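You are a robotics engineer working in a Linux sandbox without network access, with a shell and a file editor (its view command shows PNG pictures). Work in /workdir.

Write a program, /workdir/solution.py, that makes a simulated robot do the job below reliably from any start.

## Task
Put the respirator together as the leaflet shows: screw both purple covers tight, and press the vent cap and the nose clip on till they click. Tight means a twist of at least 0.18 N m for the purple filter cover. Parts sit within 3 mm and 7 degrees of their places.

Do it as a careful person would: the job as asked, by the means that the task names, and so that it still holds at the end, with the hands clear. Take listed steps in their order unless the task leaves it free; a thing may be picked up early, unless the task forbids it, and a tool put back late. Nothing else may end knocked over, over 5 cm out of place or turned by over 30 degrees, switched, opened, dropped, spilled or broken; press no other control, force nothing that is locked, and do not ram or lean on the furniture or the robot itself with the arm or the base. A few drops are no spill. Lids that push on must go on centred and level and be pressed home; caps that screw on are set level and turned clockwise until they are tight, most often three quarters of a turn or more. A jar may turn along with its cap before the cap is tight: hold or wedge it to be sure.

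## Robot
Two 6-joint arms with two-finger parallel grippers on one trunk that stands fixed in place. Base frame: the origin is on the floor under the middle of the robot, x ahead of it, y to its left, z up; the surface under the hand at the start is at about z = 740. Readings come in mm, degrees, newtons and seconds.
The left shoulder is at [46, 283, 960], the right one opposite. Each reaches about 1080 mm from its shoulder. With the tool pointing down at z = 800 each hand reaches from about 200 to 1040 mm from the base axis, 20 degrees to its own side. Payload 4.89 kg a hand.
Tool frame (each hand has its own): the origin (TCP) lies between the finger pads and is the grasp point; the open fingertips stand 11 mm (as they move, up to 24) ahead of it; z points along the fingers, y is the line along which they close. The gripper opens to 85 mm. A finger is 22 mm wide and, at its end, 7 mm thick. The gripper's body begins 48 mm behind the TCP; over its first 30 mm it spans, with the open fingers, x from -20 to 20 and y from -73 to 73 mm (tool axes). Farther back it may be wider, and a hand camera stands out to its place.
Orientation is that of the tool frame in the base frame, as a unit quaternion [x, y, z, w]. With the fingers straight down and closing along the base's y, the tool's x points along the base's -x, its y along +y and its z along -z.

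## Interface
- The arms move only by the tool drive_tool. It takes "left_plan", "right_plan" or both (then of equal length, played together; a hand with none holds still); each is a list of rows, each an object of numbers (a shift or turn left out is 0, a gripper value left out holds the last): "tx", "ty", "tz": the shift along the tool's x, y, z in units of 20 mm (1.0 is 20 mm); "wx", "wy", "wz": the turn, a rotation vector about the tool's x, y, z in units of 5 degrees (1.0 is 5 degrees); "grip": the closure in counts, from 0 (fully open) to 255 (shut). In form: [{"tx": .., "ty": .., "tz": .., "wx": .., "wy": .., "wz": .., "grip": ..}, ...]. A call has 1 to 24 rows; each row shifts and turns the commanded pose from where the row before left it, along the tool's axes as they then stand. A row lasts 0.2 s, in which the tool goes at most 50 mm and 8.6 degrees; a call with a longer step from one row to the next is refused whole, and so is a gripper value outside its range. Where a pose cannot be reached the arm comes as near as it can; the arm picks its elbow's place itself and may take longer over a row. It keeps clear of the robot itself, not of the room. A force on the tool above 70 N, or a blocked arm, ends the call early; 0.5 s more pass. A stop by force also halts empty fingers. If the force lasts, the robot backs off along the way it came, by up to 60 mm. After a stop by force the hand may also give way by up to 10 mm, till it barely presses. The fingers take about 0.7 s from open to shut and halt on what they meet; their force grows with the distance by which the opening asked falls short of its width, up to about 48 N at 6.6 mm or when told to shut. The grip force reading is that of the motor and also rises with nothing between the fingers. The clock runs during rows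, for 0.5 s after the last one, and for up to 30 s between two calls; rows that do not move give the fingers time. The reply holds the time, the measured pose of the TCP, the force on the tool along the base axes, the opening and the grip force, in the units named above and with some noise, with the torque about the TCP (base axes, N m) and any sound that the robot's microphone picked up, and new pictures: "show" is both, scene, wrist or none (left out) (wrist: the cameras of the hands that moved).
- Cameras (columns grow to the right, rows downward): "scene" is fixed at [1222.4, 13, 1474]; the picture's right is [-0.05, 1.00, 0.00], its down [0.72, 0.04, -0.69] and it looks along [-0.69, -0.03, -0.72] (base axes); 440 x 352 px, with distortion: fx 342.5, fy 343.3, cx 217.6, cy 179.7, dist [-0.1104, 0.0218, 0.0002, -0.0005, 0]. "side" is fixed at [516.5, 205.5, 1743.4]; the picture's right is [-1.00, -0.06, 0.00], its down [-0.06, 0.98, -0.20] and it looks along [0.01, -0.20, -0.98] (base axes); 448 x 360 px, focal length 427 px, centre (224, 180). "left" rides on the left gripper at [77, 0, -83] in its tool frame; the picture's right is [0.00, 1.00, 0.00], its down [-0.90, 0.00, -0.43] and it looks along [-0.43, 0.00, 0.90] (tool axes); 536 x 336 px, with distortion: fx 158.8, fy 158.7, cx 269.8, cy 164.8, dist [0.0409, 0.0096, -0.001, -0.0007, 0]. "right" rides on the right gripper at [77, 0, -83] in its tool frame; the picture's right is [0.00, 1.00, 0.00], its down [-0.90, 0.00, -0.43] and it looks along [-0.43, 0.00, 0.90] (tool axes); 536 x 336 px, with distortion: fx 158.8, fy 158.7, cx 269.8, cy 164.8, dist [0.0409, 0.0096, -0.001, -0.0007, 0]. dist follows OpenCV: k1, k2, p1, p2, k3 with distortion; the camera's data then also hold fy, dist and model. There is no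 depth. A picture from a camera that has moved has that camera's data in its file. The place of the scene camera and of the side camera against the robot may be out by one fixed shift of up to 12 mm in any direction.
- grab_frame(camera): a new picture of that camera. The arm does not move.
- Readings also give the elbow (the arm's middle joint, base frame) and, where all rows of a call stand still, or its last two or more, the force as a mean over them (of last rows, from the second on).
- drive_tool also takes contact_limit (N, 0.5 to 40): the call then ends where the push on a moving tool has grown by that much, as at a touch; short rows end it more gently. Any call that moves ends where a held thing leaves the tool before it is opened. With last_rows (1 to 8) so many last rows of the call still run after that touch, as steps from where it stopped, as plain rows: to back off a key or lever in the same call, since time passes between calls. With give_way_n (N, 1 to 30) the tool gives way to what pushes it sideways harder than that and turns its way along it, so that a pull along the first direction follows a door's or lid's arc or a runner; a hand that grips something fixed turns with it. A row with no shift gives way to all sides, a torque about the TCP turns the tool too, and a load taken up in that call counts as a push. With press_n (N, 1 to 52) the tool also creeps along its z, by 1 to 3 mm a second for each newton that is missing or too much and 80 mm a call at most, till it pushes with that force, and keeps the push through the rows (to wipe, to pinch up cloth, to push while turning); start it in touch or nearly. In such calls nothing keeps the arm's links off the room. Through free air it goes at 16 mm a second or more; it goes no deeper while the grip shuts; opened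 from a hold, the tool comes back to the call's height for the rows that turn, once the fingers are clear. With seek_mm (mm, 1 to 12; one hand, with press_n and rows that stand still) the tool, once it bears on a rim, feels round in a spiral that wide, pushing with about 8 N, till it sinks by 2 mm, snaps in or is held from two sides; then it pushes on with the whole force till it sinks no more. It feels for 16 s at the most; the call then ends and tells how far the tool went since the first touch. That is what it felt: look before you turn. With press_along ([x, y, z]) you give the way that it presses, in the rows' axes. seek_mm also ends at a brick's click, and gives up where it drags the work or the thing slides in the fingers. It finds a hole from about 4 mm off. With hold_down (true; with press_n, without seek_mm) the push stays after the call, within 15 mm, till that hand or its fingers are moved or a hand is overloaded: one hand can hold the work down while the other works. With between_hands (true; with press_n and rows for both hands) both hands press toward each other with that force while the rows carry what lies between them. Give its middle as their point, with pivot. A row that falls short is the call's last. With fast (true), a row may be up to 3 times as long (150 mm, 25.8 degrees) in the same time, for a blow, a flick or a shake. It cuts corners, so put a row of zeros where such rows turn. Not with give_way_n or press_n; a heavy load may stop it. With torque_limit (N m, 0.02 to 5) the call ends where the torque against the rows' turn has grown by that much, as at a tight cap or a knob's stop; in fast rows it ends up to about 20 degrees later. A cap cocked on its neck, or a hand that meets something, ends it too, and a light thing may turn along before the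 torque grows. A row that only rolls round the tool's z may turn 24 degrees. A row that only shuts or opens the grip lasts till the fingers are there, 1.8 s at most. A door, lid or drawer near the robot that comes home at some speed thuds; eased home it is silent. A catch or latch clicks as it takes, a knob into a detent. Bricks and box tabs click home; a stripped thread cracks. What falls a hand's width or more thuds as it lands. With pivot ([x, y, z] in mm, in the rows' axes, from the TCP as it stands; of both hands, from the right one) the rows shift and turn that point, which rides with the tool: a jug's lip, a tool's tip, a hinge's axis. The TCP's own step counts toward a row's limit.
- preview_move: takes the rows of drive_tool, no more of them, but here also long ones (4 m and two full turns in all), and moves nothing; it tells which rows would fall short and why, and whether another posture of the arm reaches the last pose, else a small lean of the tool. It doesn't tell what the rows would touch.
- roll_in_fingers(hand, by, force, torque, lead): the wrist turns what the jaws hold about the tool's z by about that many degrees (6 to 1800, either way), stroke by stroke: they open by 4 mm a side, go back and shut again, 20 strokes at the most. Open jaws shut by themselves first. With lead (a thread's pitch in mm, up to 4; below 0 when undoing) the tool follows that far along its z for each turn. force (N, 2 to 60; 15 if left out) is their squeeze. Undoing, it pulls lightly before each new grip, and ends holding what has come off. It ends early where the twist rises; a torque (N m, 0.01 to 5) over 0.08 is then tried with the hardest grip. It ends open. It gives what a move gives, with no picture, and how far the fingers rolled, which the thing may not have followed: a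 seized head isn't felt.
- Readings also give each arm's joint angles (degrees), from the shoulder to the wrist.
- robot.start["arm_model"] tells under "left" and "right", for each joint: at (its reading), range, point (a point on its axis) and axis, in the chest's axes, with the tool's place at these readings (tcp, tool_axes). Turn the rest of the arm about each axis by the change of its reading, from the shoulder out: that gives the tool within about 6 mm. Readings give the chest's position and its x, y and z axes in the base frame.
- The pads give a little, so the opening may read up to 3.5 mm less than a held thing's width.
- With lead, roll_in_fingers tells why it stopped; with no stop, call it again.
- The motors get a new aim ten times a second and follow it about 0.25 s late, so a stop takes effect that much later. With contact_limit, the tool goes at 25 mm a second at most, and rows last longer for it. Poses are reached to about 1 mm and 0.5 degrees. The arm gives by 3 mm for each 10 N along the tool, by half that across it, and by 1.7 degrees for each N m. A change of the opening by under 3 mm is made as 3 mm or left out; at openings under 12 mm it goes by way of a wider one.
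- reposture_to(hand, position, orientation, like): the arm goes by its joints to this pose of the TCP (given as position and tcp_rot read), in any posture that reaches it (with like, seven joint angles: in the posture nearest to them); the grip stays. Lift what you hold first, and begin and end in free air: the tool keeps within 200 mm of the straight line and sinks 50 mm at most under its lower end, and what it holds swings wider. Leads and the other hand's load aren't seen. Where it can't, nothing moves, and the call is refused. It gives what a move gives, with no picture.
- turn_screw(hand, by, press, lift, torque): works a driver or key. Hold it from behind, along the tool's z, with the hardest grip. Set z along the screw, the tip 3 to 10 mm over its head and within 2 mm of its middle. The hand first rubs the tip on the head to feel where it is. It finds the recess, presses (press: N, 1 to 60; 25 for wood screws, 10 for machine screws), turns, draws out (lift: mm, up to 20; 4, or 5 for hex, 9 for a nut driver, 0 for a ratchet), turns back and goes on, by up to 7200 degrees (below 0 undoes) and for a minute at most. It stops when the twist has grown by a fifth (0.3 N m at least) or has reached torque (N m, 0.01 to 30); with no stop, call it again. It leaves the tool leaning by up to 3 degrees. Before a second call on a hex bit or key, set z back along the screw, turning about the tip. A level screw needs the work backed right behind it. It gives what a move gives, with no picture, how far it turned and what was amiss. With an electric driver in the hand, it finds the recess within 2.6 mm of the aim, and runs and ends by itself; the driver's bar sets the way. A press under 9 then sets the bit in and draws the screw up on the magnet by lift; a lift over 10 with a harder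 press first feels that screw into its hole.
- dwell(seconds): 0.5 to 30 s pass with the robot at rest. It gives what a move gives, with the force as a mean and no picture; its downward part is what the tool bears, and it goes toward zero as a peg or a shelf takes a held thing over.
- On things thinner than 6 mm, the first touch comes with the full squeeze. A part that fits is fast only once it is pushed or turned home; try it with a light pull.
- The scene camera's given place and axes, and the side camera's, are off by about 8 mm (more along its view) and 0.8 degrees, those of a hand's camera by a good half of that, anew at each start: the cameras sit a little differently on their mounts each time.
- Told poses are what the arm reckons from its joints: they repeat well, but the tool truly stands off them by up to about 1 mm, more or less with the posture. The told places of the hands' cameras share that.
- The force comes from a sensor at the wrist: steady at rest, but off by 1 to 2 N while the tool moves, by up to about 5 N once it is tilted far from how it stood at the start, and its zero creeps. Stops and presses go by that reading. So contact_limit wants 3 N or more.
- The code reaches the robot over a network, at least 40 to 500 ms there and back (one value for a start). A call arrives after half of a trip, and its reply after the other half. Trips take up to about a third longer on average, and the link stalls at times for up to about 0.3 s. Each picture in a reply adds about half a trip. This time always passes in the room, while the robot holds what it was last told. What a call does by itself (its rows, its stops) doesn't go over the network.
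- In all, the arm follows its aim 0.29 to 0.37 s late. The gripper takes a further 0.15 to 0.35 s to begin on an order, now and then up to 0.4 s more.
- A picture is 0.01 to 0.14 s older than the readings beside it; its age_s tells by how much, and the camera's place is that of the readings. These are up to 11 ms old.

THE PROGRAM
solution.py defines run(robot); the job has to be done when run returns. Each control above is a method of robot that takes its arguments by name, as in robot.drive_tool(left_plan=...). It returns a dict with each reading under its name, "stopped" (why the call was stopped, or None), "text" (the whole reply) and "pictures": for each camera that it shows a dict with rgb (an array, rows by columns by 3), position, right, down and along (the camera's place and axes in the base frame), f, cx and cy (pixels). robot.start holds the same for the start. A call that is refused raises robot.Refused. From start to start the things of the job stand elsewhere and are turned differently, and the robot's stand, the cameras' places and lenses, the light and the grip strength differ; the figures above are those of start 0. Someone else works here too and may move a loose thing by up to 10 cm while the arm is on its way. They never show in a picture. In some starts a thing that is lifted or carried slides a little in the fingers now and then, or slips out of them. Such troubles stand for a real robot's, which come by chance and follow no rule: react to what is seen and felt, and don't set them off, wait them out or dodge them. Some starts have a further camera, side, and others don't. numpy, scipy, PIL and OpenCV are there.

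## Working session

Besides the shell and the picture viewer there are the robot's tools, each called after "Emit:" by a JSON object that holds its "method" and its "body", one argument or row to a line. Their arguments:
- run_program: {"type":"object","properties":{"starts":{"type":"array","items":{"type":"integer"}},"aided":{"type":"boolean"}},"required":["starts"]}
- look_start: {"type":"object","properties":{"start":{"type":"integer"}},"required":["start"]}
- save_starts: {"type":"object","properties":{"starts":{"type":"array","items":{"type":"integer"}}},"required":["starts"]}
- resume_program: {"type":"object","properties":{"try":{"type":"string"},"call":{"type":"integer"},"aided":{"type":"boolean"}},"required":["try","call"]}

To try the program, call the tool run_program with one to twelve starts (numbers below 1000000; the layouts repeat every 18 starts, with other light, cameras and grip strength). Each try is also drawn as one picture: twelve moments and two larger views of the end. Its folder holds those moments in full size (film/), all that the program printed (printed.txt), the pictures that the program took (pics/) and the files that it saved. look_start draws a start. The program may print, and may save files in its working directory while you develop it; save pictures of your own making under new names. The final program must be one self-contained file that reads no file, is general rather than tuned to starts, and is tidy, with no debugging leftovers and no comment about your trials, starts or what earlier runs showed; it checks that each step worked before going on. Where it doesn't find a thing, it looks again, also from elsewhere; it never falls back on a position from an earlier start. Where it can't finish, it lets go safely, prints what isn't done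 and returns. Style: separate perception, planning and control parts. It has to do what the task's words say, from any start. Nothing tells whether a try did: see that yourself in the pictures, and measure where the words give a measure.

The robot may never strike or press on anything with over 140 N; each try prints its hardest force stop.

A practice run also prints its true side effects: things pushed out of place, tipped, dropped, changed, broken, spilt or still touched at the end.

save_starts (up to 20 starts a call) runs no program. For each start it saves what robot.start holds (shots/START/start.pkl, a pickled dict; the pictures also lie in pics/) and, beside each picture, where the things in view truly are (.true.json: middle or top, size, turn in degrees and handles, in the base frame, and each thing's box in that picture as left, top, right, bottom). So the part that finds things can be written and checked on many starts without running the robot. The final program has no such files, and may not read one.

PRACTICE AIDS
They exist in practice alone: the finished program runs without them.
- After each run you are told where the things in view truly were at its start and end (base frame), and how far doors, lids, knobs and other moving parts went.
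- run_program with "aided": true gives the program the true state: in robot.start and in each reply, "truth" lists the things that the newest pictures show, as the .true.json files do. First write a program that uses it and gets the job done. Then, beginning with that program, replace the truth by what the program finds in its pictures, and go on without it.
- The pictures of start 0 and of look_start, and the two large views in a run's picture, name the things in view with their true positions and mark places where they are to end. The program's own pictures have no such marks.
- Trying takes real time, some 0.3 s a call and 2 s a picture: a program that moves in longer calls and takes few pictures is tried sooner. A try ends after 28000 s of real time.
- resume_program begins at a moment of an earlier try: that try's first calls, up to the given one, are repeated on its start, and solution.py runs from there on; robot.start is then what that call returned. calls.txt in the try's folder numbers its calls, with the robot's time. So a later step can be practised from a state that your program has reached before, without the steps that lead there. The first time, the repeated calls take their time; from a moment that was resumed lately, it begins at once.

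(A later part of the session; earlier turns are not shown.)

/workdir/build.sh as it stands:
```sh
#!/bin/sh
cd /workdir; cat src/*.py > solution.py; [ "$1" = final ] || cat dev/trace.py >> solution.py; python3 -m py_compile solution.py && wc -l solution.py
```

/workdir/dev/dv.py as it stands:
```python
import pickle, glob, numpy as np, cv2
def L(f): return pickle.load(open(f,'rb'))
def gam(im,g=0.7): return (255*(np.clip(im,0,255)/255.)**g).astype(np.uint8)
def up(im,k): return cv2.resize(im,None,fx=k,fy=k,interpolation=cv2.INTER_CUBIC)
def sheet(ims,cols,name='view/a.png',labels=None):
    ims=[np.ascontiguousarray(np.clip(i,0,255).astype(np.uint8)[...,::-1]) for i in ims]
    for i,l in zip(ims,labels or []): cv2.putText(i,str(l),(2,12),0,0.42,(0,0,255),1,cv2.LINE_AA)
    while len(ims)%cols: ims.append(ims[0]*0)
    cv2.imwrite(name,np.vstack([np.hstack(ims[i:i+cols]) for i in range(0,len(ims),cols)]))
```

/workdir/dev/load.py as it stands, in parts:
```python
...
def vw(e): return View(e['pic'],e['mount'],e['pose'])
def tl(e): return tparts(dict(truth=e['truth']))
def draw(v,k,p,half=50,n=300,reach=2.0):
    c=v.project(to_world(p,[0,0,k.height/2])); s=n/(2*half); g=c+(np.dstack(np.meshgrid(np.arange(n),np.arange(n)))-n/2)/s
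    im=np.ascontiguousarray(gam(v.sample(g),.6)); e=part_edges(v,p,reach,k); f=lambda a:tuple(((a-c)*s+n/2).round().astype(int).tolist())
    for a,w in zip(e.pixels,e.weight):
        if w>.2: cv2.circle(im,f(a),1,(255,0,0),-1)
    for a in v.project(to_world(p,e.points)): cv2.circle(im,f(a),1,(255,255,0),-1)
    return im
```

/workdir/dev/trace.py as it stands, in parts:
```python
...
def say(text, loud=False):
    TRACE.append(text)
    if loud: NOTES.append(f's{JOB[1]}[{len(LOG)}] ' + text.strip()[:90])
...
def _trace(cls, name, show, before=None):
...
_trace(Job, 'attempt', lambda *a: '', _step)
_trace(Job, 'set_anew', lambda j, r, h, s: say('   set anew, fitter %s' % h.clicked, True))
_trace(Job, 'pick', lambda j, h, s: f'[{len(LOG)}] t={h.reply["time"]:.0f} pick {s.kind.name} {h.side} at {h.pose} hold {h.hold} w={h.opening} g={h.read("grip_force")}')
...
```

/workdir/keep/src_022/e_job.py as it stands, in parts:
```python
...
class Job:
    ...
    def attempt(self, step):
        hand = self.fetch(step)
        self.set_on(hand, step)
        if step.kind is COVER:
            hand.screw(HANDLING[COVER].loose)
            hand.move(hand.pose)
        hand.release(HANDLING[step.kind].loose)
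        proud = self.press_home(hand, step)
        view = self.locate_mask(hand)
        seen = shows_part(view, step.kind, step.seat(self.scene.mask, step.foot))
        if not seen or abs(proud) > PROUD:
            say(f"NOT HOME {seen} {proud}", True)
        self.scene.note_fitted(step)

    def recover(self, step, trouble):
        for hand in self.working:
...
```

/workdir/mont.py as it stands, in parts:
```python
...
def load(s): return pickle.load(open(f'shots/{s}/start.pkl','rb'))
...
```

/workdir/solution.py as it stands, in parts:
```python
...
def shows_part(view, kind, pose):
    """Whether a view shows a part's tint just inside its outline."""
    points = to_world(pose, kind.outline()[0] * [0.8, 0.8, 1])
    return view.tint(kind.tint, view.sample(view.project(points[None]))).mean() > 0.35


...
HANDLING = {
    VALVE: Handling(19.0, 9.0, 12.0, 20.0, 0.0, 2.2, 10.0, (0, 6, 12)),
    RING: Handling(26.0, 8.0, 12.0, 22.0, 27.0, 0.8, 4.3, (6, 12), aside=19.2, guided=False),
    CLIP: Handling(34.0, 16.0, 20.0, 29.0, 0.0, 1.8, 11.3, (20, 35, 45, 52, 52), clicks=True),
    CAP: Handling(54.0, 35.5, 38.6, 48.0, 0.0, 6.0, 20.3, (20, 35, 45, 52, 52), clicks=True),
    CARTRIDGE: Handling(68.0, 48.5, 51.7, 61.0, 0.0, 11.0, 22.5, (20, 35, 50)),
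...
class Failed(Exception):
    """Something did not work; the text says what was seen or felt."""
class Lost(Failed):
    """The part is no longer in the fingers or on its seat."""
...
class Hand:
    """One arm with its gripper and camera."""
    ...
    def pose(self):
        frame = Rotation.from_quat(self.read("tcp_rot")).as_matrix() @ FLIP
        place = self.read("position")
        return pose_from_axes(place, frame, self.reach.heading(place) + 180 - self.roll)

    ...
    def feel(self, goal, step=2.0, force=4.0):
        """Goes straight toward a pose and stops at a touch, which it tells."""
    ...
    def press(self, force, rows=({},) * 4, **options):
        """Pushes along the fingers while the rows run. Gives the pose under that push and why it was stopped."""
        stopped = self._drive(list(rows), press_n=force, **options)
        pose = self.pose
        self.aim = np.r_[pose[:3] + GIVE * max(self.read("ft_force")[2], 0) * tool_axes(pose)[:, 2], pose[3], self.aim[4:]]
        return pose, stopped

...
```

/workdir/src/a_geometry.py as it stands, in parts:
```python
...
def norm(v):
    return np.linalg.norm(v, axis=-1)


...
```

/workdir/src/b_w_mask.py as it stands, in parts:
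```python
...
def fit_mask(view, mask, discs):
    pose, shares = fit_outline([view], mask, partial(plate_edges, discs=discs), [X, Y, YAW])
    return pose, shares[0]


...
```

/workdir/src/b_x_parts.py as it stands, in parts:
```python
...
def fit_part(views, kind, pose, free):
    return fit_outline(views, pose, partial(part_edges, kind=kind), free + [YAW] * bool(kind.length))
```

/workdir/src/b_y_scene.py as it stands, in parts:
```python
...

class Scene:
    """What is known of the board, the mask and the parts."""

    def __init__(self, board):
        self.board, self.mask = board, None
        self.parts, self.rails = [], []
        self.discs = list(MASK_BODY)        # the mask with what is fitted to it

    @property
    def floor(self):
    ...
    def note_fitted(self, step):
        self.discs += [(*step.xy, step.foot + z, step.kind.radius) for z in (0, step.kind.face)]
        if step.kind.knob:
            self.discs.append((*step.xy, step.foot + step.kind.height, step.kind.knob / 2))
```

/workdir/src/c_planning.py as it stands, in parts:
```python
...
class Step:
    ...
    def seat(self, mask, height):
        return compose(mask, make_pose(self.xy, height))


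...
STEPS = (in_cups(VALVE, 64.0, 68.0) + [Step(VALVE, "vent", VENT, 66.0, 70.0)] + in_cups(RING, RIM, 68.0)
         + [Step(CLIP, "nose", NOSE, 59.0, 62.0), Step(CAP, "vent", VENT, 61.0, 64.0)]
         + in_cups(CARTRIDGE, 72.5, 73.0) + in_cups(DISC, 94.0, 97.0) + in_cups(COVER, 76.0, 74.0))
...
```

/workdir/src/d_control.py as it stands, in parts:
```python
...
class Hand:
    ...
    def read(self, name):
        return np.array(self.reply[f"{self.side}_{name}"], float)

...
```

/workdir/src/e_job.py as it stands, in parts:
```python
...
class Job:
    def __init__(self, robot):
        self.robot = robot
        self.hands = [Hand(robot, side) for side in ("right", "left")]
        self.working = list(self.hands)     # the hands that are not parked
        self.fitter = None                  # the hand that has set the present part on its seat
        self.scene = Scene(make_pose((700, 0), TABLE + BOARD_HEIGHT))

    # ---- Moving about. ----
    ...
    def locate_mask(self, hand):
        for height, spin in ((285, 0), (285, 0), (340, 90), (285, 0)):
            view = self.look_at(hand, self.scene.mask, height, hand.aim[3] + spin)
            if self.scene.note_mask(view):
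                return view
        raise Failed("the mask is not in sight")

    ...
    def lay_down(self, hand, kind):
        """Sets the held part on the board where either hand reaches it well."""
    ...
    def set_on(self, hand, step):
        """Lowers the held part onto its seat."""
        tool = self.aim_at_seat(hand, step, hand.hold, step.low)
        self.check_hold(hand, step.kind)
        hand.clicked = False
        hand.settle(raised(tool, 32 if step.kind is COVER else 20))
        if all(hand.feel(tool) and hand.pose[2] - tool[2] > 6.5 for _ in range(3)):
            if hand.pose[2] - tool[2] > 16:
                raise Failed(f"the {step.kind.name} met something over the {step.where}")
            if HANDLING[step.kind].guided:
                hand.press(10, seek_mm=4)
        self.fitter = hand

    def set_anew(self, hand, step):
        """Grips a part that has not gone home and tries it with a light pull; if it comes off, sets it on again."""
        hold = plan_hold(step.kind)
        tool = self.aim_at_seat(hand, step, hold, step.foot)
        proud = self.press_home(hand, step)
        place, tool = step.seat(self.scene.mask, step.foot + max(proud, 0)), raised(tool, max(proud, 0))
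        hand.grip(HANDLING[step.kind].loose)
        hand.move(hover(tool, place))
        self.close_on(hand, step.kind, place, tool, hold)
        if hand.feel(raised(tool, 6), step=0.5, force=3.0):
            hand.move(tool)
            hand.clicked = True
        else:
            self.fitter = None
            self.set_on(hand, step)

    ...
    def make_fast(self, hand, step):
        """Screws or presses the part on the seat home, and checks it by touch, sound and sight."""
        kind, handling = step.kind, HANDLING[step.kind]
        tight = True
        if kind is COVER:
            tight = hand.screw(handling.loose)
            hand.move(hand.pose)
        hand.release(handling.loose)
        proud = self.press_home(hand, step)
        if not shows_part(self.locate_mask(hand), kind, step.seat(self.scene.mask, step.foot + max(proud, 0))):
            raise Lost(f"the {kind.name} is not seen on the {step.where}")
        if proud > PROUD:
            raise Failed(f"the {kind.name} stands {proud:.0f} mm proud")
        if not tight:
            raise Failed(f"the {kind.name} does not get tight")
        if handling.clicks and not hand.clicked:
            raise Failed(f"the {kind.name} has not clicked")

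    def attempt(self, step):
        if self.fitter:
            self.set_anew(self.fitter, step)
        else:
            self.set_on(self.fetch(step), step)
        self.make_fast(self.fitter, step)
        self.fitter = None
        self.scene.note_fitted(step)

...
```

Emit:
{"method": "run_program", "body": {
  "starts": [60,61,62],
  "aided": true
}}

```text
start 60: the program ran to its end; ended at 1275 s after 730 calls; force stops 3, the hardest at 74 N; side effects: none; picture: runs/028_start60/film.png
truly, at the start (base frame, mm): respirator mask middle [725.0, -64.0, 789.0], turned 50.0 degrees; blue valve disc middle [831.0, 306.0, 754.0], turned -111.0 degrees; blue valve disc middle [542.0, 16.0, 754.0], turned 120.0 degrees; blue valve disc middle [651.0, 109.0, 754.0], turned 66.0 degrees; orange sealing ring middle [720.0, 171.0, 759.0], turned -135.0 degrees; grey filter cartridge middle [901.0, 221.0, 762.0], turned 39.0 degrees; white filter disc middle [815.0, 210.0, 759.0], turned -135.0 degrees; orange sealing ring middle [508.0, -41.0, 759.0], turned -135.0 degrees; grey filter cartridge middle [832.0, 72.0, 762.0], turned 172.0 degrees; white filter disc middle [469.0, -136.0, 759.0], turned -135.0 degrees; purple filter cover middle [972.0, 90.0, 769.0], turned 164.0 degrees; purple filter cover middle [507.0, -264.0, 769.0], turned -153.0 degrees; silver vent cap middle [766.0, 255.0, 759.0], turned 26.0 degrees; yellow nose clip middle [404.0, -184.0, 755.0], turned 130.0 degrees; leaflet middle [894.0, -234.0, 873.0], turned -132.0 degrees; teal project board middle [681.0, -2.0, 748.0], turned -135.0 degrees
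truly, at the end (base frame, mm): respirator mask middle [726.0, -63.0, 789.0], turned 49.0 degrees; blue valve disc middle [765.0, -97.0, 824.0], turned -110.0 degrees; blue valve disc middle [756.0, -29.0, 822.0], turned 128.0 degrees; blue valve disc middle [696.0, -97.0, 822.0], turned 69.0 degrees; orange sealing ring middle [757.0, -28.0, 819.0], turned -135.0 degrees; grey filter cartridge middle [696.0, -98.0, 835.0], turned 37.0 degrees; white filter disc middle [757.0, -29.0, 848.0], turned -140.0 degrees; orange sealing ring middle [697.0, -97.0, 819.0], turned -143.0 degrees; grey filter cartridge middle [757.0, -28.0, 835.0], turned 171.0 degrees; white filter disc middle [697.0, -98.0, 848.0], turned -137.0 degrees; purple filter cover middle [696.0, -98.0, 843.0], turned 104.0 degrees; purple filter cover middle [756.0, -28.0, 843.0], turned -162.0 degrees; silver vent cap middle [765.0, -97.0, 824.0], turned 21.0 degrees; yellow nose clip middle [691.0, -33.0, 817.0], turned 49.0 degrees
last step 12 cpu 44 pics 110 | s0[32] * 199.1 [] the force on the tool passed its limit at 70 N (the reading at [751.8, -29.9, 8 | s5[58] !attempt: Failed the nose clip has not clicked | s5[60] set anew, fitter True | s6[65] !press_home: Failed the arm fell short | s6[67] set anew, fitter True | s7[72] * 681.4 [] the force on the tool passed its limit at 70 N (the readings at [755.9, -28.6,  | s7[73] !attempt: Failed the filter cartridge stands 7 mm proud | s7[75] set anew, fitter True | s11[96] !attempt: Failed the filter cover stands 4 mm proud | s11[98] set anew, fitter True | s12[105] !attempt: Failed the filter cover met something over the second cup

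start 61: the program ran to its end; ended at 1090 s after 702 calls; force stops 1, the hardest at 70 N; side effects: none; picture: runs/028_start61/film.png
truly, at the start (base frame, mm): respirator mask middle [681.0, -2.0, 789.0], turned -135.0 degrees; blue valve disc middle [900.0, 237.0, 754.0], turned 41.0 degrees; blue valve disc middle [392.0, -28.0, 754.0], turned -59.0 degrees; blue valve disc middle [539.0, 98.0, 754.0], turned 49.0 degrees; orange sealing ring middle [684.0, 206.0, 759.0], turned -135.0 degrees; grey filter cartridge middle [748.0, 156.0, 762.0], turned 162.0 degrees; white filter disc middle [780.0, 245.0, 759.0], turned -135.0 degrees; orange sealing ring middle [472.0, -6.0, 759.0], turned -135.0 degrees; grey filter cartridge middle [472.0, -239.0, 762.0], turned -146.0 degrees; white filter disc middle [433.0, -101.0, 759.0], turned -135.0 degrees; purple filter cover middle [595.0, 128.0, 769.0], turned -142.0 degrees; purple filter cover middle [382.0, -165.0, 769.0], turned 49.0 degrees; silver vent cap middle [710.0, 296.0, 759.0], turned 133.0 degrees; yellow nose clip middle [598.0, -191.0, 755.0], turned -20.0 degrees; leaflet middle [853.0, -197.0, 873.0], turned -132.0 degrees; teal project board middle [646.0, 33.0, 748.0], turned -135.0 degrees
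truly, at the end (base frame, mm): respirator mask middle [678.0, 2.0, 789.0], turned -133.0 degrees; blue valve disc middle [709.0, 35.0, 822.0], turned 38.0 degrees; blue valve disc middle [639.0, 37.0, 824.0], turned -44.0 degrees; blue valve disc middle [638.0, -29.0, 826.0], turned 50.0 degrees; orange sealing ring middle [646.0, -31.0, 819.0], turned -137.0 degrees; grey filter cartridge middle [748.0, 156.0, 762.0], turned 162.0 degrees; white filter disc middle [780.0, 245.0, 759.0], turned -135.0 degrees; orange sealing ring middle [710.0, 35.0, 819.0], turned -134.0 degrees; grey filter cartridge middle [472.0, -239.0, 762.0], turned -146.0 degrees; white filter disc middle [433.0, -101.0, 759.0], turned -135.0 degrees; purple filter cover middle [594.0, 128.0, 769.0], turned -142.0 degrees; purple filter cover middle [382.0, -166.0, 769.0], turned 49.0 degrees; silver vent cap middle [628.0, 37.0, 824.0], turned 130.0 degrees; yellow nose clip middle [711.0, -30.0, 817.0], turned 47.0 degrees
Stopped: the vent cap stands 6 mm proud. Not done: vent cap (vent), filter cartridge (first cup), filter cartridge (second cup), filter disc (first cup), filter disc (second cup), filter cover (first cup), filter cover (second cup).
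last step 6 cpu 37 pics 103 | s0[30] * 158.2 [] the held thing left the tool; the commanded pose is now the  at [538.4, 97.9, 8 | s0[30] !pick: Lost the part left the fingers | s0[34] * 188.4 [] the force on the tool passed its limit at 70 N (the reading at [645.6, -35.5, 8 | s5[60] !attempt: Failed the nose clip has not clicked | s5[62] set anew, fitter True | s6[68] !attempt: Failed the vent cap stands 5 mm proud | s6[72] set anew, fitter False | s6[73] !attempt: Failed the vent cap stands 6 mm proud | s6[77] seek [643.7  35.2 845.  180.2  -0.3   0.2] | s6[77] set anew, fitter False | s6[78] !attempt: Failed the vent cap stands 6 mm proud | s6[82] set anew, fitter False | s6[83] !attempt: Failed the vent cap stands 6 mm proud | s6[87] seek [644.1  35.1 844.6 181.1  -2.1   0.9] | s6[87] set anew, fitter False | s6[88] !attempt: Failed the vent cap stands 6 mm proud | s6[92] seek [641.2  35.7 844.5 181.3  -0.5  -0. ]

start 62: the program ran to its end; ended at 405 s after 268 calls; force stops 1, the hardest at 70 N; side effects: none; picture: runs/028_start62/film.png
truly, at the start (base frame, mm): respirator mask middle [710.0, -111.0, 789.0], turned -135.0 degrees; blue valve disc middle [713.0, 188.0, 754.0], turned 141.0 degrees; blue valve disc middle [493.0, -18.0, 752.0], turned -119.0 degrees; blue valve disc middle [400.0, -168.0, 754.0], turned 145.0 degrees; orange sealing ring middle [713.0, 97.0, 759.0], turned -135.0 degrees; grey filter cartridge middle [849.0, -63.0, 762.0], turned -46.0 degrees; white filter disc middle [809.0, 137.0, 759.0], turned -135.0 degrees; orange sealing ring middle [502.0, -115.0, 759.0], turned -135.0 degrees; grey filter cartridge middle [614.0, -256.0, 762.0], turned 28.0 degrees; white filter disc middle [463.0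, -211.0, 759.0], turned -135.0 degrees; purple filter cover middle [769.0, 25.0, 769.0], turned 65.0 degrees; purple filter cover middle [383.0, -261.0, 769.0], turned -43.0 degrees; silver vent cap middle [658.0, 17.0, 759.0], turned 166.0 degrees; yellow nose clip middle [562.0, -56.0, 755.0], turned 43.0 degrees; leaflet middle [875.0, -320.0, 873.0], turned -130.0 degrees; teal project board middle [675.0, -76.0, 748.0], turned -135.0 degrees
truly, at the end (base frame, mm): respirator mask middle [710.0, -111.0, 789.0], turned -135.0 degrees; blue valve disc middle [713.0, 188.0, 754.0], turned 141.0 degrees; blue valve disc middle [689.0, -154.0, 822.0], turned -106.0 degrees; blue valve disc middle [400.0, -168.0, 754.0], turned 145.0 degrees; orange sealing ring middle [713.0, 97.0, 759.0], turned -135.0 degrees; grey filter cartridge middle [849.0, -63.0, 762.0], turned -46.0 degrees; white filter disc middle [809.0, 137.0, 759.0], turned -135.0 degrees; orange sealing ring middle [502.0, -115.0, 759.0], turned -135.0 degrees; grey filter cartridge middle [614.0, -256.0, 762.0], turned 28.0 degrees; white filter disc middle [463.0, -211.0, 759.0], turned -135.0 degrees; purple filter cover middle [769.0, 25.0, 769.0], turned 65.0 degrees; purple filter cover middle [383.0, -261.0, 769.0], turned -43.0 degrees; silver vent cap middle [658.0, 17.0, 759.0], turned 166.0 degrees; yellow nose clip middle [562.0, -56.0, 755.0], turned 43.0 degrees
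Stopped: the fingers did not close on the valve disc. Not done: valve disc (first cup), valve disc (second cup), valve disc (vent), sealing ring (first cup), sealing ring (second cup), nose clip (nose), vent cap (vent), filter cartridge (first cup), filter cartridge (second cup), filter disc (first cup), filter disc (second cup), filter cover (first cup), filter cover (second cup).
last step 0 cpu 22 pics 48 | s0[33] * 182.6 [] the force on the tool passed its limit at 70 N (the readin at [681.1, -146.7, 8 | s0[34] !attempt: Failed the valve disc stands 7 mm proud | s0[36] !set_anew: Failed the fingers met something over the valve disc | s0[38] !set_anew: Failed the fingers met something over the valve disc | s0[40] !set_anew: Failed the fingers met something over the valve disc | s0[42] !set_anew: Failed the fingers did not close on the valve disc | s0[44] !set_anew: Failed the fingers did not close on the valve disc | s0[46] !set_anew: Failed the fingers did not close on the valve disc | s0[48] !set_anew: Failed the fingers did not close on the valve disc
```

```bash
cd /workdir; sed -n 4,14p runs/028_start61/trace.txt | cut -c1-150; echo; sed -n 4,16p runs/028_start62/trace.txt | cut -c1-150; echo; grep -A12 "pick vent cap" runs/028_start60/trace.txt | cut -c1-150 | head -30;  python3 - <<'E'
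exec(open('dev/load.py').read())
ims=[]
for s,idx in ((61,(33,34,39,67,71)),(62,(33,35,47)),(60,(32,72,95))):
    d=L(f'runs/028_start{s}/data.pkl')
    for i in idx:
        e=d['log'][i]; st=STEPS[e['step'] if (s,i)!=(61,39) else 0]; p=st.seat(e['mask'],st.foot); v=vw(e)
        ts=[t for k,t in tl(e) if k is st.kind]; t=min(ts,key=lambda t:norm(np.array(t['centre'])-p[:3]))
        q,sh=fit_part([v],st.kind,p,[X,Y])
        print(s,i,e['tag'],st.kind.name,np.array(t['centre'])-p[:3],t['tilt'],'fit',(q-p)[:2],sh)
        ims.append(draw(v,st.kind,p,50,260))
sheet(ims,6)
E
```

```text
     * 158.2 [] the held thing left the tool; the commanded pose is now the  at [538.4, 97.9, 825.3]
  !pick: Lost the part left the fingers
[32] t=177 pick valve disc left at [539.   96.7 825.3 184.9   0.1   0. ] hold [-0.4  0.  25.9  0.   0.   0. ] w=12.3 g=17.4
   aim [645.4 -34.3 838.9 180.1  -0.   -0. ]
     * 188.4 [] the force on the tool passed its limit at 70 N (the reading at [645.6, -35.5, 847.8]
      feel True [ 0.2 -1.2  8.9] F [0.2 0.  1.7]
      feel True [ 0.1 -1.2  9.8] F [-0.6 -0.4  2.4]
      feel True [-0.3 -1.1 10. ] F [-1.  -0.2  2.6]
   proud 3.0 clicked False
[37] t=224 pick valve disc left at [900.  237.2 825.3 245.    0.1  -0.1] hold [-0.2  0.  26.9  0.   0.   0. ] w=11.7 g=18.0
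   aim [713.2  31.1 839.9 240.2  -0.   -0. ]

[31] t=169 pick valve disc right at [454.3  19.4 795.5 315.8  36.4 -35.3] hold [ 0.2  0.  27.5  0.   0.   0. ] w=12.1 g=21.9
   aim [ 680.9 -146.4  840.5  315.2   -0.    -0. ]
     * 182.6 [] the force on the tool passed its limit at 70 N (the readin at [681.1, -146.7, 847.2]
      feel True [ 0.2 -0.3  6.7] F [ 1.3 -0.1  1.9]
      feel True [-0.1 -0.1  8. ] F [ 0.  -0.2  1.8]
      feel True [-0.3 -0.2  8.3] F [ 0.7 -0.1  0.9]
   proud 6.6 clicked False
  !attempt: Failed the valve disc stands 7 mm proud
   aim [ 678.5 -144.   843.4  315.2   -0.    -0. ]
   proud 2.5 clicked False
  !set_anew: Failed the fingers met something over the valve disc
   aim [ 678.6 -144.   843.4  315.3   -0.    -0. ]
   proud 1.7 clicked False

[63] t=557 pick vent cap left at [765.9 255.1 827.7 175.1  -0.5   0.1] hold [ 0.3  0.  28.9  0.   0.   0. ] w=38.8 g=23.4
   aim [761.  -96.5 838.9 170.1  -0.   -0. ]
      feel True [0.7 0.2 8.7] F [-1.1  0.7  0.4]
      feel True [0.7 0.2 8.7] F [-1.5  0.6  0.8]
      feel True [0.6 0.2 8.6] F [-1.5  0.5  0.7]
  !press_home: Failed the arm fell short
   aim [765.3 -97.1 841.7 170.1  -0.   -0. ]
     * 608.2 ['heard: snap'] the force on the tool passed its limit at 74 N (the readings at [767.9, -97.9, 858.2]
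   proud 0.7 clicked True
      feel True [-0.2 -0.7 -5.6] F [-0.9  0.5 -0.4]
   set anew, fitter True
   proud 0.2 clicked True
[70] t=659 pick filter cartridge left at [831.9  71.7 830.8 214.9  -0.1   0.2] hold [-0.1  0.  31.9  0.   0.   0. ] w=51.7 g=19.8
61 33 aim_at_seat valve disc [-2.  -0.7 51. ] 0 fit [0. 0.] [0.]
61 34 locate_mask valve disc [-8.  -1.7 10. ] 24 fit [-6.15 -1.75] [0.63]
61 39 locate_mask valve disc [-8.24 -2.63  9.  ] 23 fit [-6.51 -1.97] [0.63]
61 67 locate_mask vent cap [-8.03  2.27 12.  ] 24 fit [ 0.09 -0.76] [0.23]
61 71 aim_at_seat vent cap [-10.03  -0.85  54.  ] 26 fit [4.42 0.32] [0.33]
62 33 locate_mask valve disc [ 6.42  0.12 10.  ] 28 fit [ 3.69 -0.25] [0.67]
62 35 aim_at_seat valve disc [ 6.53  0.01 10.  ] 28 fit [3.31 1.29] [0.63]
62 47 aim_at_seat valve disc [10.26 -9.85  5.  ] 0 fit [ 2.53 -2.46] [0.23]
60 32 locate_mask valve disc [-0.48 -0.3   5.  ] 0 fit [-0.2  -0.34] [1.]
60 72 locate_mask filter cartridge [ 0.03 -0.26 13.  ] 0 fit [ 1.29 -0.21] [0.67]
60 95 locate_mask filter cover [ 0.58 -0.96 23.  ] 0 fit [2.48 1.56] [0.63]
```

View /workdir/view/a.png

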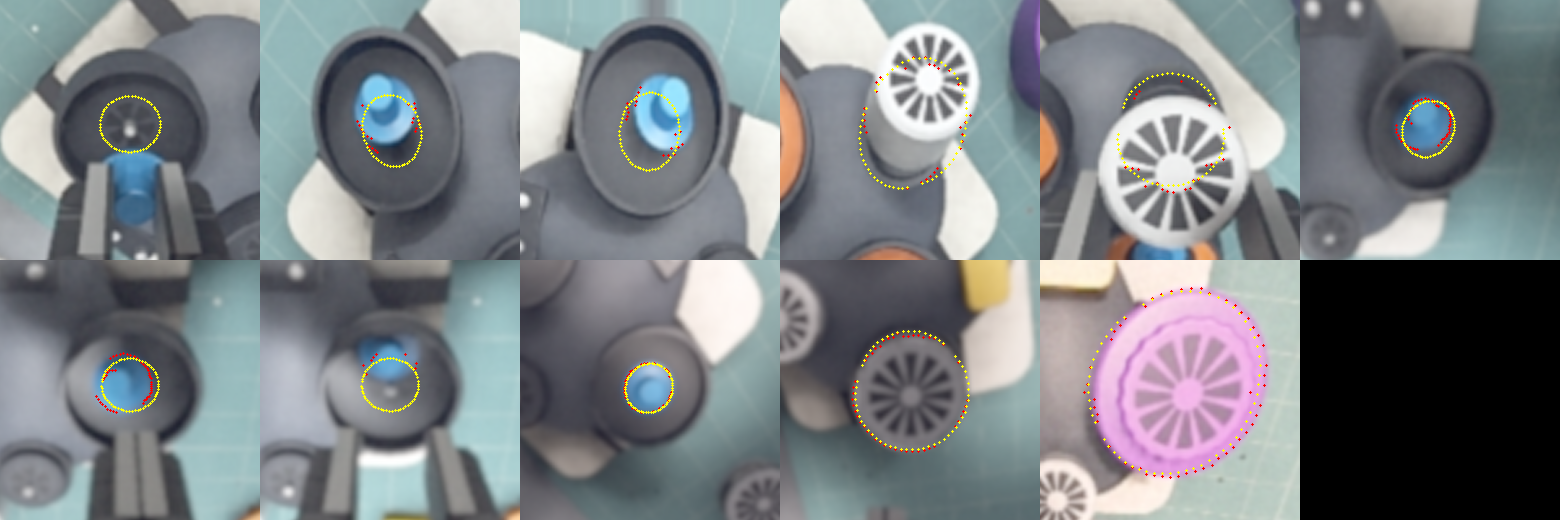

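```bash
cd /workdir; for f in runs/019*/trace.txt runs/02[248]*/trace.txt; do python3 - $f <<'E'
import sys,re
L=open(sys.argv[1]).read().splitlines(); k=None
for i,l in enumerate(L):
    m=re.search(r'pick \w+ (\w+)',l)
    if m: k=l.split()[3:5]
    if l.strip().startswith('aim'): z=float(l.replace('[',' ').split()[3])
    if l.strip().startswith('seek'):
        z2=float(l.replace('[',' ').split()[3]); fe=[x for x in L[i-4:i] if 'feel' in x][-1]
        st=[x for x in L[i-2:i] if '*' in x]
        print(sys.argv[1][5:16],k[0],k[1],'feel',fe.split(']')[0].split()[-1],'after',round(z2-z,1),'|',st[-1].split('] ',1)[1][:80] if st else None,'|',L[i+1].strip()[:10])
E
done
```

```text
019_start1/ nose clip feel 7.6 after 0.2 | stopped in row 4 (right hand): it sank and bears again, or is held from two side | * 538.2 ['
019_start11 nose clip feel 8.4 after 0.4 | stopped in row 4 (left hand): it sank and bears again, or is held from two sides | * 549.0 ['
019_start12 valve disc feel 9.6 after -3.1 | stopped in row 4 (right hand): the force on the tool passed its limit at 70 N (t | proud -1.9
019_start12 vent cap feel 8.9 after -0.5 | stopped in row 4 (right hand): it sank and bears again, or is held from two side | * 696.1 ['
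019_start13 nose clip feel 8.3 after 0.4 | stopped in row 4 (right hand): it sank and bears again, or is held from two side | * 413.0 ['
019_start2/ valve disc feel 7.5 after -0.1 | stopped in row 4 (right hand): it sank and bears again, or is held from two side | proud -0.9
019_start6/ nose clip feel 8.9 after 0.5 | stopped in row 4 (right hand): it sank and bears again, or is held from two side | * 442.6 ['
019_start6/ filter disc feel 6. after 1.9 | None | proud 2.4 
019_start8/ nose clip feel 7.8 after 0.3 | stopped in row 4 (right hand): it sank and bears again, or is held from two side | * 429.4 ['
022_start15 nose clip feel 6.6 after 0.1 | it sank and bears again, or is held from two sides; the comm at [714.4, -105.1,  | * 560.5 ['
022_start20 filter cartridge feel 6.7 after -0.3 | it sank and bears again, or is held from two sides; the comm at [752.2, -3.7, 85 | proud -0.3
022_start25 nose clip feel 8.2 after 0.2 | it sank and bears again, or is held from two sides; the com at [712.2, -36.1, 83 | * 474.0 ['
022_start33 valve disc feel 9.6 after -2.2 | it sank and bears again, or is held from two sides; the com at [648.5, -105.9, 8 | proud 0.7 
022_start34 nose clip feel 7.6 after 0.5 | it sank and bears again, or is held from two sides; the com at [748.1, -140.8, 8 | * 463.9 ['
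022_start34 filter cartridge feel 6.6 after -3.7 | it sank and bears again, or is held from two sides; the com at [750.8, -73.3, 85 | proud -0.2
024_start13 nose clip feel 8.3 after 4.4 | it sank and bears again, or is held from two sides; the com at [644.9, 69.5, 837 | * 397.4 ['
024_start30 valve disc feel 9.9 after 3.9 | it sank and bears again, or is held from two sides; the com at [683.1, -141.7, 8 | proud 0.9 
024_start30 nose clip feel 8.1 after 4.4 | it sank and bears again, or is held from two sides; the com at [749.0, -140.9, 8 | * 501.7 ['
024_start53 valve disc feel 8.9 after 1.9 | the force on the tool passed its limit at 70 N (the reading at [785.0, 30.7, 841 | proud 0.2 
024_start53 nose clip feel 7.7 after 4.1 | it sank and bears again, or is held from two sides; the com at [782.7, -35.7, 83 | * 459.3 ['
024_start56 valve disc feel 7.3 after 1.6 | the force on the tool passed its limit at 70 N (the reading at [679.4, -0.7, 843 | proud 0.4 
024_start56 vent cap feel 9.2 after 3.9 | it sank and bears again, or is held from two sides; the com at [680.1, -0.9, 843 | * 564.4 ['
028_start61 nose clip feel 8. after 4.3 | it sank and bears again, or is held from two sides; the com at [713.9, -33.4, 83 | * 437.8 ['
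028_start61 vent cap feel 9.9 after 5.7 | it sank and bears again, or is held from two sides; the comm at [643.0, 36.1, 84 | set anew, 
028_start61 vent cap feel 11.7 after 5.8 | None | set anew, 
028_start61 vent cap feel 9. after 7.9 | it sank and bears again, or is held from two sides; the comm at [642.6, 35.0, 84 | set anew, 
028_start61 vent cap feel 9.6 after 6.0 | None | set anew, 
028_start61 vent cap feel 9.5 after 5.4 | None | set anew, 
028_start61 vent cap feel 9.1 after 7.7 | it sank and bears again, or is held from two sides; the comm at [637.9, 37.1, 84 | set anew, 
028_start61 vent cap feel 9.8 after 6.7 | it sank and bears again, or is held from two sides; the comm at [641.5, 36.8, 84 | set anew, 
```

```bash
cd /workdir; python3 - <<'E'
import glob,re,collections,numpy as np
P=collections.defaultdict(list)
for f in sorted(glob.glob('runs/019*/trace.txt')+glob.glob('runs/02[24]*/trace.txt')):
    k=None; last=None
    for l in open(f):
        m=re.search(r'pick (\w+ \w+)',l)
        if m: k=m.group(1); last=None
        if l.strip().startswith('aim'): aimed=True; last=None
        if l.strip().startswith('feel'): last=float(l.split(']')[0].split()[-1])
        if l.strip().startswith('seek'): last=None
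        if ('proud' in l or 'screwed' in l) and last is not None: P[k].append(last); last=None
for k in P: print(k,len(P[k]),np.sort(P[k])[[0,len(P[k])//2]],np.sort(P[k])[-6:])
exec(open('dev/load.py').read())
R=collections.defaultdict(list)
for f in sorted(glob.glob('runs/02[24]*/data.pkl')):
    d=L(f); log=d['log']
    for i,e in enumerate(log):
        if e['tag']=='locate_mask' and log[i-1]['tag']=='aim_at_seat' and e['hold'] is None and e['step']==log[i-1]['step']:
            st=STEPS[e['step']]; v=vw(e); sc=Scene(e['board']); sc.mask=e['mask']
            for s in STEPS[:e['step']]: sc.note_fitted(s)
            m,_=fit_mask(v,e['mask'],sc.discs); p=st.seat(m,st.foot)
            q,sh=fit_part([v],st.kind,p,[X,Y]); R[st.kind.name].append((norm((q-p)[:2]),sh[0]))
for k,v in R.items():
    v=np.array(v); print(k,len(v),'off',np.sort(v[:,0])[[len(v)//2,-3,-2,-1]],'share',np.sort(v[:,1])[[0,1,len(v)//2]])
E
```

```text
valve disc 100 [1.9 3.5] [4.4 5.1 5.4 5.5 5.7 5.9]
sealing ring 65 [-0.9  0. ] [0.5 0.5 0.6 0.7 0.7 1.4]
vent cap 29 [3.9 4.3] [4.5 4.5 4.5 4.6 4.6 4.6]
filter cartridge 60 [1.5 4.1] [5.7 5.8 5.8 6.2 6.3 6.3]
filter disc 61 [2.9 4.4] [5.6 5.7 5.7 5.7 5.9 5.9]
filter cover 62 [3.  3.7] [4.8 5.2 5.3 5.3 5.7 5.9]
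nose clip 20 [3.9 4.3] [4.5 4.5 4.6 4.7 5.4 6.4]
valve disc 72 off [0.42 0.81 0.83 0.88] share [0.4 0.7 1. ]
sealing ring 43 off [0.96 1.47 1.6  2.05] share [0.73 0.8  1.  ]
nose clip 20 off [1.7  2.21 2.43 2.47] share [0.39 0.45 0.54]
vent cap 20 off [0.16 0.28 0.28 0.71] share [0.47 0.5  0.57]
filter cartridge 40 off [0.87 1.34 1.35 1.39] share [0.63 0.65 0.73]
filter disc 40 off [1.15 2.48 2.57 2.58] share [0.35 0.42 0.75]
filter cover 40 off [0.54 1.07 1.24 1.69] share [0.43 0.45 0.72]
```

```bash
cd /workdir; python3 - <<'E'
def sub(p,*pairs):
    s=open(p).read()
    for a,b in pairs:
        assert s.count(a)==1,(p,a,s.count(a))
        s=s.replace(a,b)
    open(p,'w').write(s)
sub('src/b_y_scene.py',('''class Scene:
''','''def lies_aside(view, kind, pose):
    """Whether a view clearly shows a part some way off this pose."""
    found, shares = fit_part([view], kind, pose, [X, Y])
    return shares[0] > 0.45 and norm((found - pose)[:2]) > 3.3


class Scene:
'''))
sub('src/e_job.py',
 ('''        if all(hand.feel(tool) and hand.pose[2] - tool[2] > 6.5 for _ in range(3)):
            if hand.pose[2] - tool[2] > 16:
                raise Failed(f"the {step.kind.name} met something over the {step.where}")
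            if HANDLING[step.kind].guided:
                hand.press(10, seek_mm=4)
        self.fitter = hand
''','''        caught = all(hand.feel(tool) and hand.pose[2] - tool[2] > 6.5 for _ in range(3))
        if caught and HANDLING[step.kind].guided and hand.pose[2] - tool[2] < 16:
            hand.press(10, seek_mm=4)
        if hand.pose[2] - tool[2] > 7.5:
            raise Failed(f"the {step.kind.name} does not go down on the {step.where}")
        self.fitter = hand
'''),
 ('''        """Lowers the held part onto its seat."""''','''        """Lowers the held part onto its seat, and feels for the way in if it is caught above it."""'''),
 ('''    def set_anew(self, hand, step):
        """Grips a part that has not gone home and tries it with a light pull; if it comes off, sets it on again."""''',
  '''    def try_seat(self, hand, step):
        """Grips a part that has not gone home and tries it with a light pull; if it comes off, lays it on the board."""'''),
 ('''            self.fitter = None
            self.set_on(hand, step)
''','''            self.fitter = None
            self.lay_down(hand, step.kind)
'''),
 ('''        if not shows_part(self.locate_mask(hand), kind, step.seat(self.scene.mask, step.foot + max(proud, 0))):
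            raise Lost(f"the {kind.name} is not seen on the {step.where}")
''','''        view = self.locate_mask(hand)
        place = step.seat(self.scene.mask, step.foot + max(proud, 0))
        if not shows_part(view, kind, place):
            raise Lost(f"the {kind.name} is not seen on the {step.where}")
        if lies_aside(view, kind, place):
            raise Failed(f"the {kind.name} lies off its place")
'''),
 ('''            self.set_anew(self.fitter, step)
        else:
''','''            self.try_seat(self.fitter, step)
        if not self.fitter:
'''))
sub('dev/trace.py',("_trace(Job, 'set_anew', lambda j, r, h, s: say('   set anew, fitter %s' % h.clicked, True))","_trace(Job, 'try_seat', lambda j, r, h, s: say('   tried seat, fast %s' % bool(j.fitter), True))"))
E
./build.sh; cat >> solution.py <<'E'
DONE = set()
_set_on, _mf, _screw = Job.set_on, Job.make_fast, Hand.screw
OFF = {0: 3.0, 1: -5.5, 3: 3.0, 5: 3.0, 6: 4.0, 7: 5.0, 9: 3.0, 12: 2.5}
def set_on(self, hand, step):
    i = STEPS.index(step)
    if i in OFF and ('o', i) not in DONE:
        DONE.add(('o', i)); hand.hold = hand.hold + [OFF[i], 0, 0, 0, 0, 0]
    return _set_on(self, hand, step)
Job.set_on = set_on
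def screw(self, loose):
    if JOB[1] == 11 and 's' not in DONE:
        DONE.add('s'); return _screw(self, loose, 250)
    return _screw(self, loose)
Hand.screw = screw
_ph = Job.press_home
def press_home(self, hand, step):
    r = _ph(self, hand, step)
    if JOB[1] in (2, 10) and ('p', JOB[1]) not in DONE: DONE.add(('p', JOB[1])); return 3.4
    return r
Job.press_home = press_home
E
```

```text
1382 solution.py
```

Emit:
{"method": "run_program", "body": {
  "starts": [61,62,63],
  "aided": true
}}

```text
start 61: the program ran to its end; ended at 1199 s after 782 calls; force stops 5, the hardest at 70 N; side effects: none; picture: runs/029_start61/film.png
truly, at the start (base frame, mm): respirator mask middle [681.0, -2.0, 789.0], turned -135.0 degrees; blue valve disc middle [900.0, 237.0, 754.0], turned 41.0 degrees; blue valve disc middle [392.0, -28.0, 754.0], turned -59.0 degrees; blue valve disc middle [539.0, 98.0, 754.0], turned 49.0 degrees; orange sealing ring middle [684.0, 206.0, 759.0], turned -135.0 degrees; grey filter cartridge middle [748.0, 156.0, 762.0], turned 162.0 degrees; white filter disc middle [780.0, 245.0, 759.0], turned -135.0 degrees; orange sealing ring middle [472.0, -6.0, 759.0], turned -135.0 degrees; grey filter cartridge middle [472.0, -239.0, 762.0], turned -146.0 degrees; white filter disc middle [433.0, -101.0, 759.0], turned -135.0 degrees; purple filter cover middle [595.0, 128.0, 769.0], turned -142.0 degrees; purple filter cover middle [382.0, -165.0, 769.0], turned 49.0 degrees; silver vent cap middle [710.0, 296.0, 759.0], turned 133.0 degrees; yellow nose clip middle [598.0, -191.0, 755.0], turned -20.0 degrees; leaflet middle [853.0, -197.0, 873.0], turned -132.0 degrees; teal project board middle [646.0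, 33.0, 748.0], turned -135.0 degrees
truly, at the end (base frame, mm): respirator mask middle [681.0, -2.0, 789.0], turned -134.0 degrees; blue valve disc middle [713.0, 32.0, 822.0], turned 64.0 degrees; blue valve disc middle [649.0, -34.0, 822.0], turned -54.0 degrees; blue valve disc middle [644.0, 34.0, 824.0], turned 68.0 degrees; orange sealing ring middle [649.0, -34.0, 819.0], turned -140.0 degrees; grey filter cartridge middle [649.0, -35.0, 835.0], turned 171.0 degrees; white filter disc middle [649.0, -35.0, 848.0], turned -146.0 degrees; orange sealing ring middle [714.0, 30.0, 819.0], turned -131.0 degrees; grey filter cartridge middle [713.0, 32.0, 835.0], turned -141.0 degrees; white filter disc middle [714.0, 32.0, 848.0], turned -141.0 degrees; purple filter cover middle [595.0, 128.0, 769.0], turned -142.0 degrees; purple filter cover middle [382.0, -166.0, 769.0], turned 49.0 degrees; silver vent cap middle [643.0, 35.0, 824.0], turned 135.0 degrees; yellow nose clip middle [714.0, -34.0, 817.0], turned 46.0 degrees
Stopped: no loose filter disc is in sight. Not done: filter disc (second cup), filter cover (first cup), filter cover (second cup).
last step 10 cpu 65 pics 138 | s0[32] * 170.6 [] the force on the tool passed its limit at 70 N (the reading at [644.5, -34.6, 8 | s0[32] * 185.7 [] the force on the tool passed its limit at 70 N (the readings at [644.4, -37.2,  | s0[32] seek [644.4 -37.2 847.3 179.9   0.3   0.3] nd): the force on the tool passed its limit a | s0[32] !attempt: Failed the valve disc does not go down on the first cup | s0[32] * 189.6 [] the held thing left the tool; the commanded pose is now the  at [533.6, -116.9, | s0[32] !feel: Lost the part left the fingers | s1[39] !pick: Failed the fingers did not close on the valve disc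 | s1[45] * 311.3 [] the force on the tool passed its limit at 70 N (the reading at [707.7, 29.9, 84 | s1[45] * 318.3 [] the force on the tool passed its limit at 70 N (the readings at [710.6, 29.8, 8 | s1[45] seek [710.6  29.8 847.8   0.2  -0.2   0.2] nd): the force on the tool passed its limit a | s1[45] !attempt

start 62: the program ran to its end; ended at 479 s after 315 calls; force stops 0; side effects: none; picture: runs/029_start62/film.png
truly, at the start (base frame, mm): respirator mask middle [710.0, -111.0, 789.0], turned -135.0 degrees; blue valve disc middle [713.0, 188.0, 754.0], turned 141.0 degrees; blue valve disc middle [493.0, -18.0, 752.0], turned -119.0 degrees; blue valve disc middle [400.0, -168.0, 754.0], turned 145.0 degrees; orange sealing ring middle [713.0, 97.0, 759.0], turned -135.0 degrees; grey filter cartridge middle [849.0, -63.0, 762.0], turned -46.0 degrees; white filter disc middle [809.0, 137.0, 759.0], turned -135.0 degrees; orange sealing ring middle [502.0, -115.0, 759.0], turned -135.0 degrees; grey filter cartridge middle [614.0, -256.0, 762.0], turned 28.0 degrees; white filter disc middle [463.0, -211.0, 759.0], turned -135.0 degrees; purple filter cover middle [769.0, 25.0, 769.0], turned 65.0 degrees; purple filter cover middle [383.0, -261.0, 769.0], turned -43.0 degrees; silver vent cap middle [658.0, 17.0, 759.0], turned 166.0 degrees; yellow nose clip middle [562.0, -56.0, 755.0], turned 43.0 degrees; leaflet middle [875.0, -320.0, 873.0], turned -130.0 degrees; teal project board middle [675.0, -76.0, 748.0], turned -135.0 degrees
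truly, at the end (base frame, mm): respirator mask middle [710.0, -111.0, 789.0], turned -135.0 degrees; blue valve disc middle [756.0, -70.0, 822.0], turned -169.0 degrees; blue valve disc middle [689.0, -150.0, 826.0], turned -109.0 degrees; blue valve disc middle [400.0, -168.0, 754.0], turned 145.0 degrees; orange sealing ring middle [713.0, 97.0, 759.0], turned -135.0 degrees; grey filter cartridge middle [849.0, -63.0, 762.0], turned -46.0 degrees; white filter disc middle [809.0, 137.0, 759.0], turned -135.0 degrees; orange sealing ring middle [502.0, -115.0, 759.0], turned -135.0 degrees; grey filter cartridge middle [614.0, -256.0, 762.0], turned 28.0 degrees; white filter disc middle [463.0, -211.0, 759.0], turned -135.0 degrees; purple filter cover middle [769.0, 25.0, 769.0], turned 65.0 degrees; purple filter cover middle [383.0, -261.0, 769.0], turned -43.0 degrees; silver vent cap middle [658.0, 17.0, 759.0], turned 166.0 degrees; yellow nose clip middle [562.0, -56.0, 755.0], turned 43.0 degrees
Stopped: the fingers did not close on the valve disc. Not done: valve disc (second cup), valve disc (vent), sealing ring (first cup), sealing ring (second cup), nose clip (nose), vent cap (vent), filter cartridge (first cup), filter cartridge (second cup), filter disc (first cup), filter disc (second cup), filter cover (first cup), filter cover (second cup).
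last step 1 cpu 26 pics 53 | s1[39] !attempt: Failed the valve disc lies off its place | s1[41] !try_seat: Failed the fingers did not close on the valve disc | s1[43] !try_seat: Failed the fingers did not close on the valve disc | s1[45] !try_seat: Failed the fingers did not close on the valve disc | s1[47] !try_seat: Failed the fingers did not close on the valve disc | s1[49] !try_seat: Failed the fingers did not close on the valve disc | s1[51] !try_seat: Failed the fingers did not close on the valve disc | s1[53] !try_seat: Failed the fingers did not close on the valve disc

start 63: the program ran to its end; ended at 1067 s after 656 calls; force stops 3, the hardest at 82 N; side effects: none; picture: runs/029_start63/film.png
truly, at the start (base frame, mm): respirator mask middle [752.0, -144.0, 789.0], turned -135.0 degrees; blue valve disc middle [890.0, 165.0, 754.0], turned -112.0 degrees; blue valve disc middle [827.0, 163.0, 754.0], turned 148.0 degrees; blue valve disc middle [723.0, 12.0, 754.0], turned -150.0 degrees; orange sealing ring middle [755.0, 65.0, 759.0], turned -135.0 degrees; grey filter cartridge middle [826.0, -6.0, 762.0], turned -135.0 degrees; white filter disc middle [851.0, 104.0, 759.0], turned -135.0 degrees; orange sealing ring middle [543.0, -147.0, 759.0], turned -135.0 degrees; grey filter cartridge middle [595.0, -213.0, 762.0], turned -92.0 degrees; white filter disc middle [504.0, -243.0, 759.0], turned -135.0 degrees; purple filter cover middle [977.0, 10.0, 769.0], turned -59.0 degrees; purple filter cover middle [438.0, -301.0, 769.0], turned 12.0 degrees; silver vent cap middle [658.0, 59.0, 759.0], turned -71.0 degrees; yellow nose clip middle [532.0, -394.0, 755.0], turned 97.0 degrees; teal project board middle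 [716.0, -108.0, 748.0], turned -135.0 degrees; leaflet middle [985.0, -251.0, 873.0], turned -140.0 degrees
truly, at the end (base frame, mm): respirator mask middle [752.0, -144.0, 789.0], turned -135.0 degrees; blue valve disc middle [715.0, -107.0, 824.0], turned -134.0 degrees; blue valve disc middle [784.0, -112.0, 822.0], turned 141.0 degrees; blue valve disc middle [719.0, -176.0, 822.0], turned -70.0 degrees; orange sealing ring middle [720.0, -177.0, 819.0], turned -151.0 degrees; grey filter cartridge middle [719.0, -176.0, 835.0], turned -128.0 degrees; white filter disc middle [786.0, -110.0, 849.0], turned -143.0 degrees; orange sealing ring middle [784.0, -112.0, 820.0], turned -130.0 degrees; grey filter cartridge middle [785.0, -111.0, 835.0], turned -87.0 degrees; white filter disc middle [719.0, -175.0, 848.0], turned -141.0 degrees; purple filter cover middle [977.0, 10.0, 769.0], turned -59.0 degrees; purple filter cover middle [439.0, -301.0, 769.0], turned 12.0 degrees; silver vent cap middle [715.0, -107.0, 824.0], turned -16.0 degrees; yellow nose clip middle [784.0, -177.0, 817.0], turned 45.0 degrees
Stopped: no loose filter disc is in sight. Not done: filter disc (second cup), filter cover (first cup), filter cover (second cup).
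last step 10 cpu 54 pics 118 | s0[32] * 182.8 [] the force on the tool passed its limit at 70 N (the reading at [718.1, -179.7,  | s1[37] * 241.5 [] the force on the tool passed its limit at 70 N (the readings at [784.5, -108.0, | s1[37] seek [ 784.5 -108.   847.1  254.7   -0.6   -0. ] nd): the force on the tool passed its lim | s1[37] !attempt: Failed the valve disc does not go down on the second cup | s2[44] !pick: Failed the valve disc is not where it was seen | s2[51] !attempt: Failed the valve disc stands 3 mm proud | s2[53] tried seat, fast False | s7[82] !press_home: Failed the hand met something on its way | s7[84] tried seat, fast True | s10[102] !attempt: Failed the filter disc stands 3 mm proud | s10[104] * 977.4 [] the held thing left the tool; the commanded pose is now the at [784.2, -112.3,  | s10[104] !try_seat: Lost the part left the fingers | s10[118] !pick: Missing no loose filter disc is in sight
```

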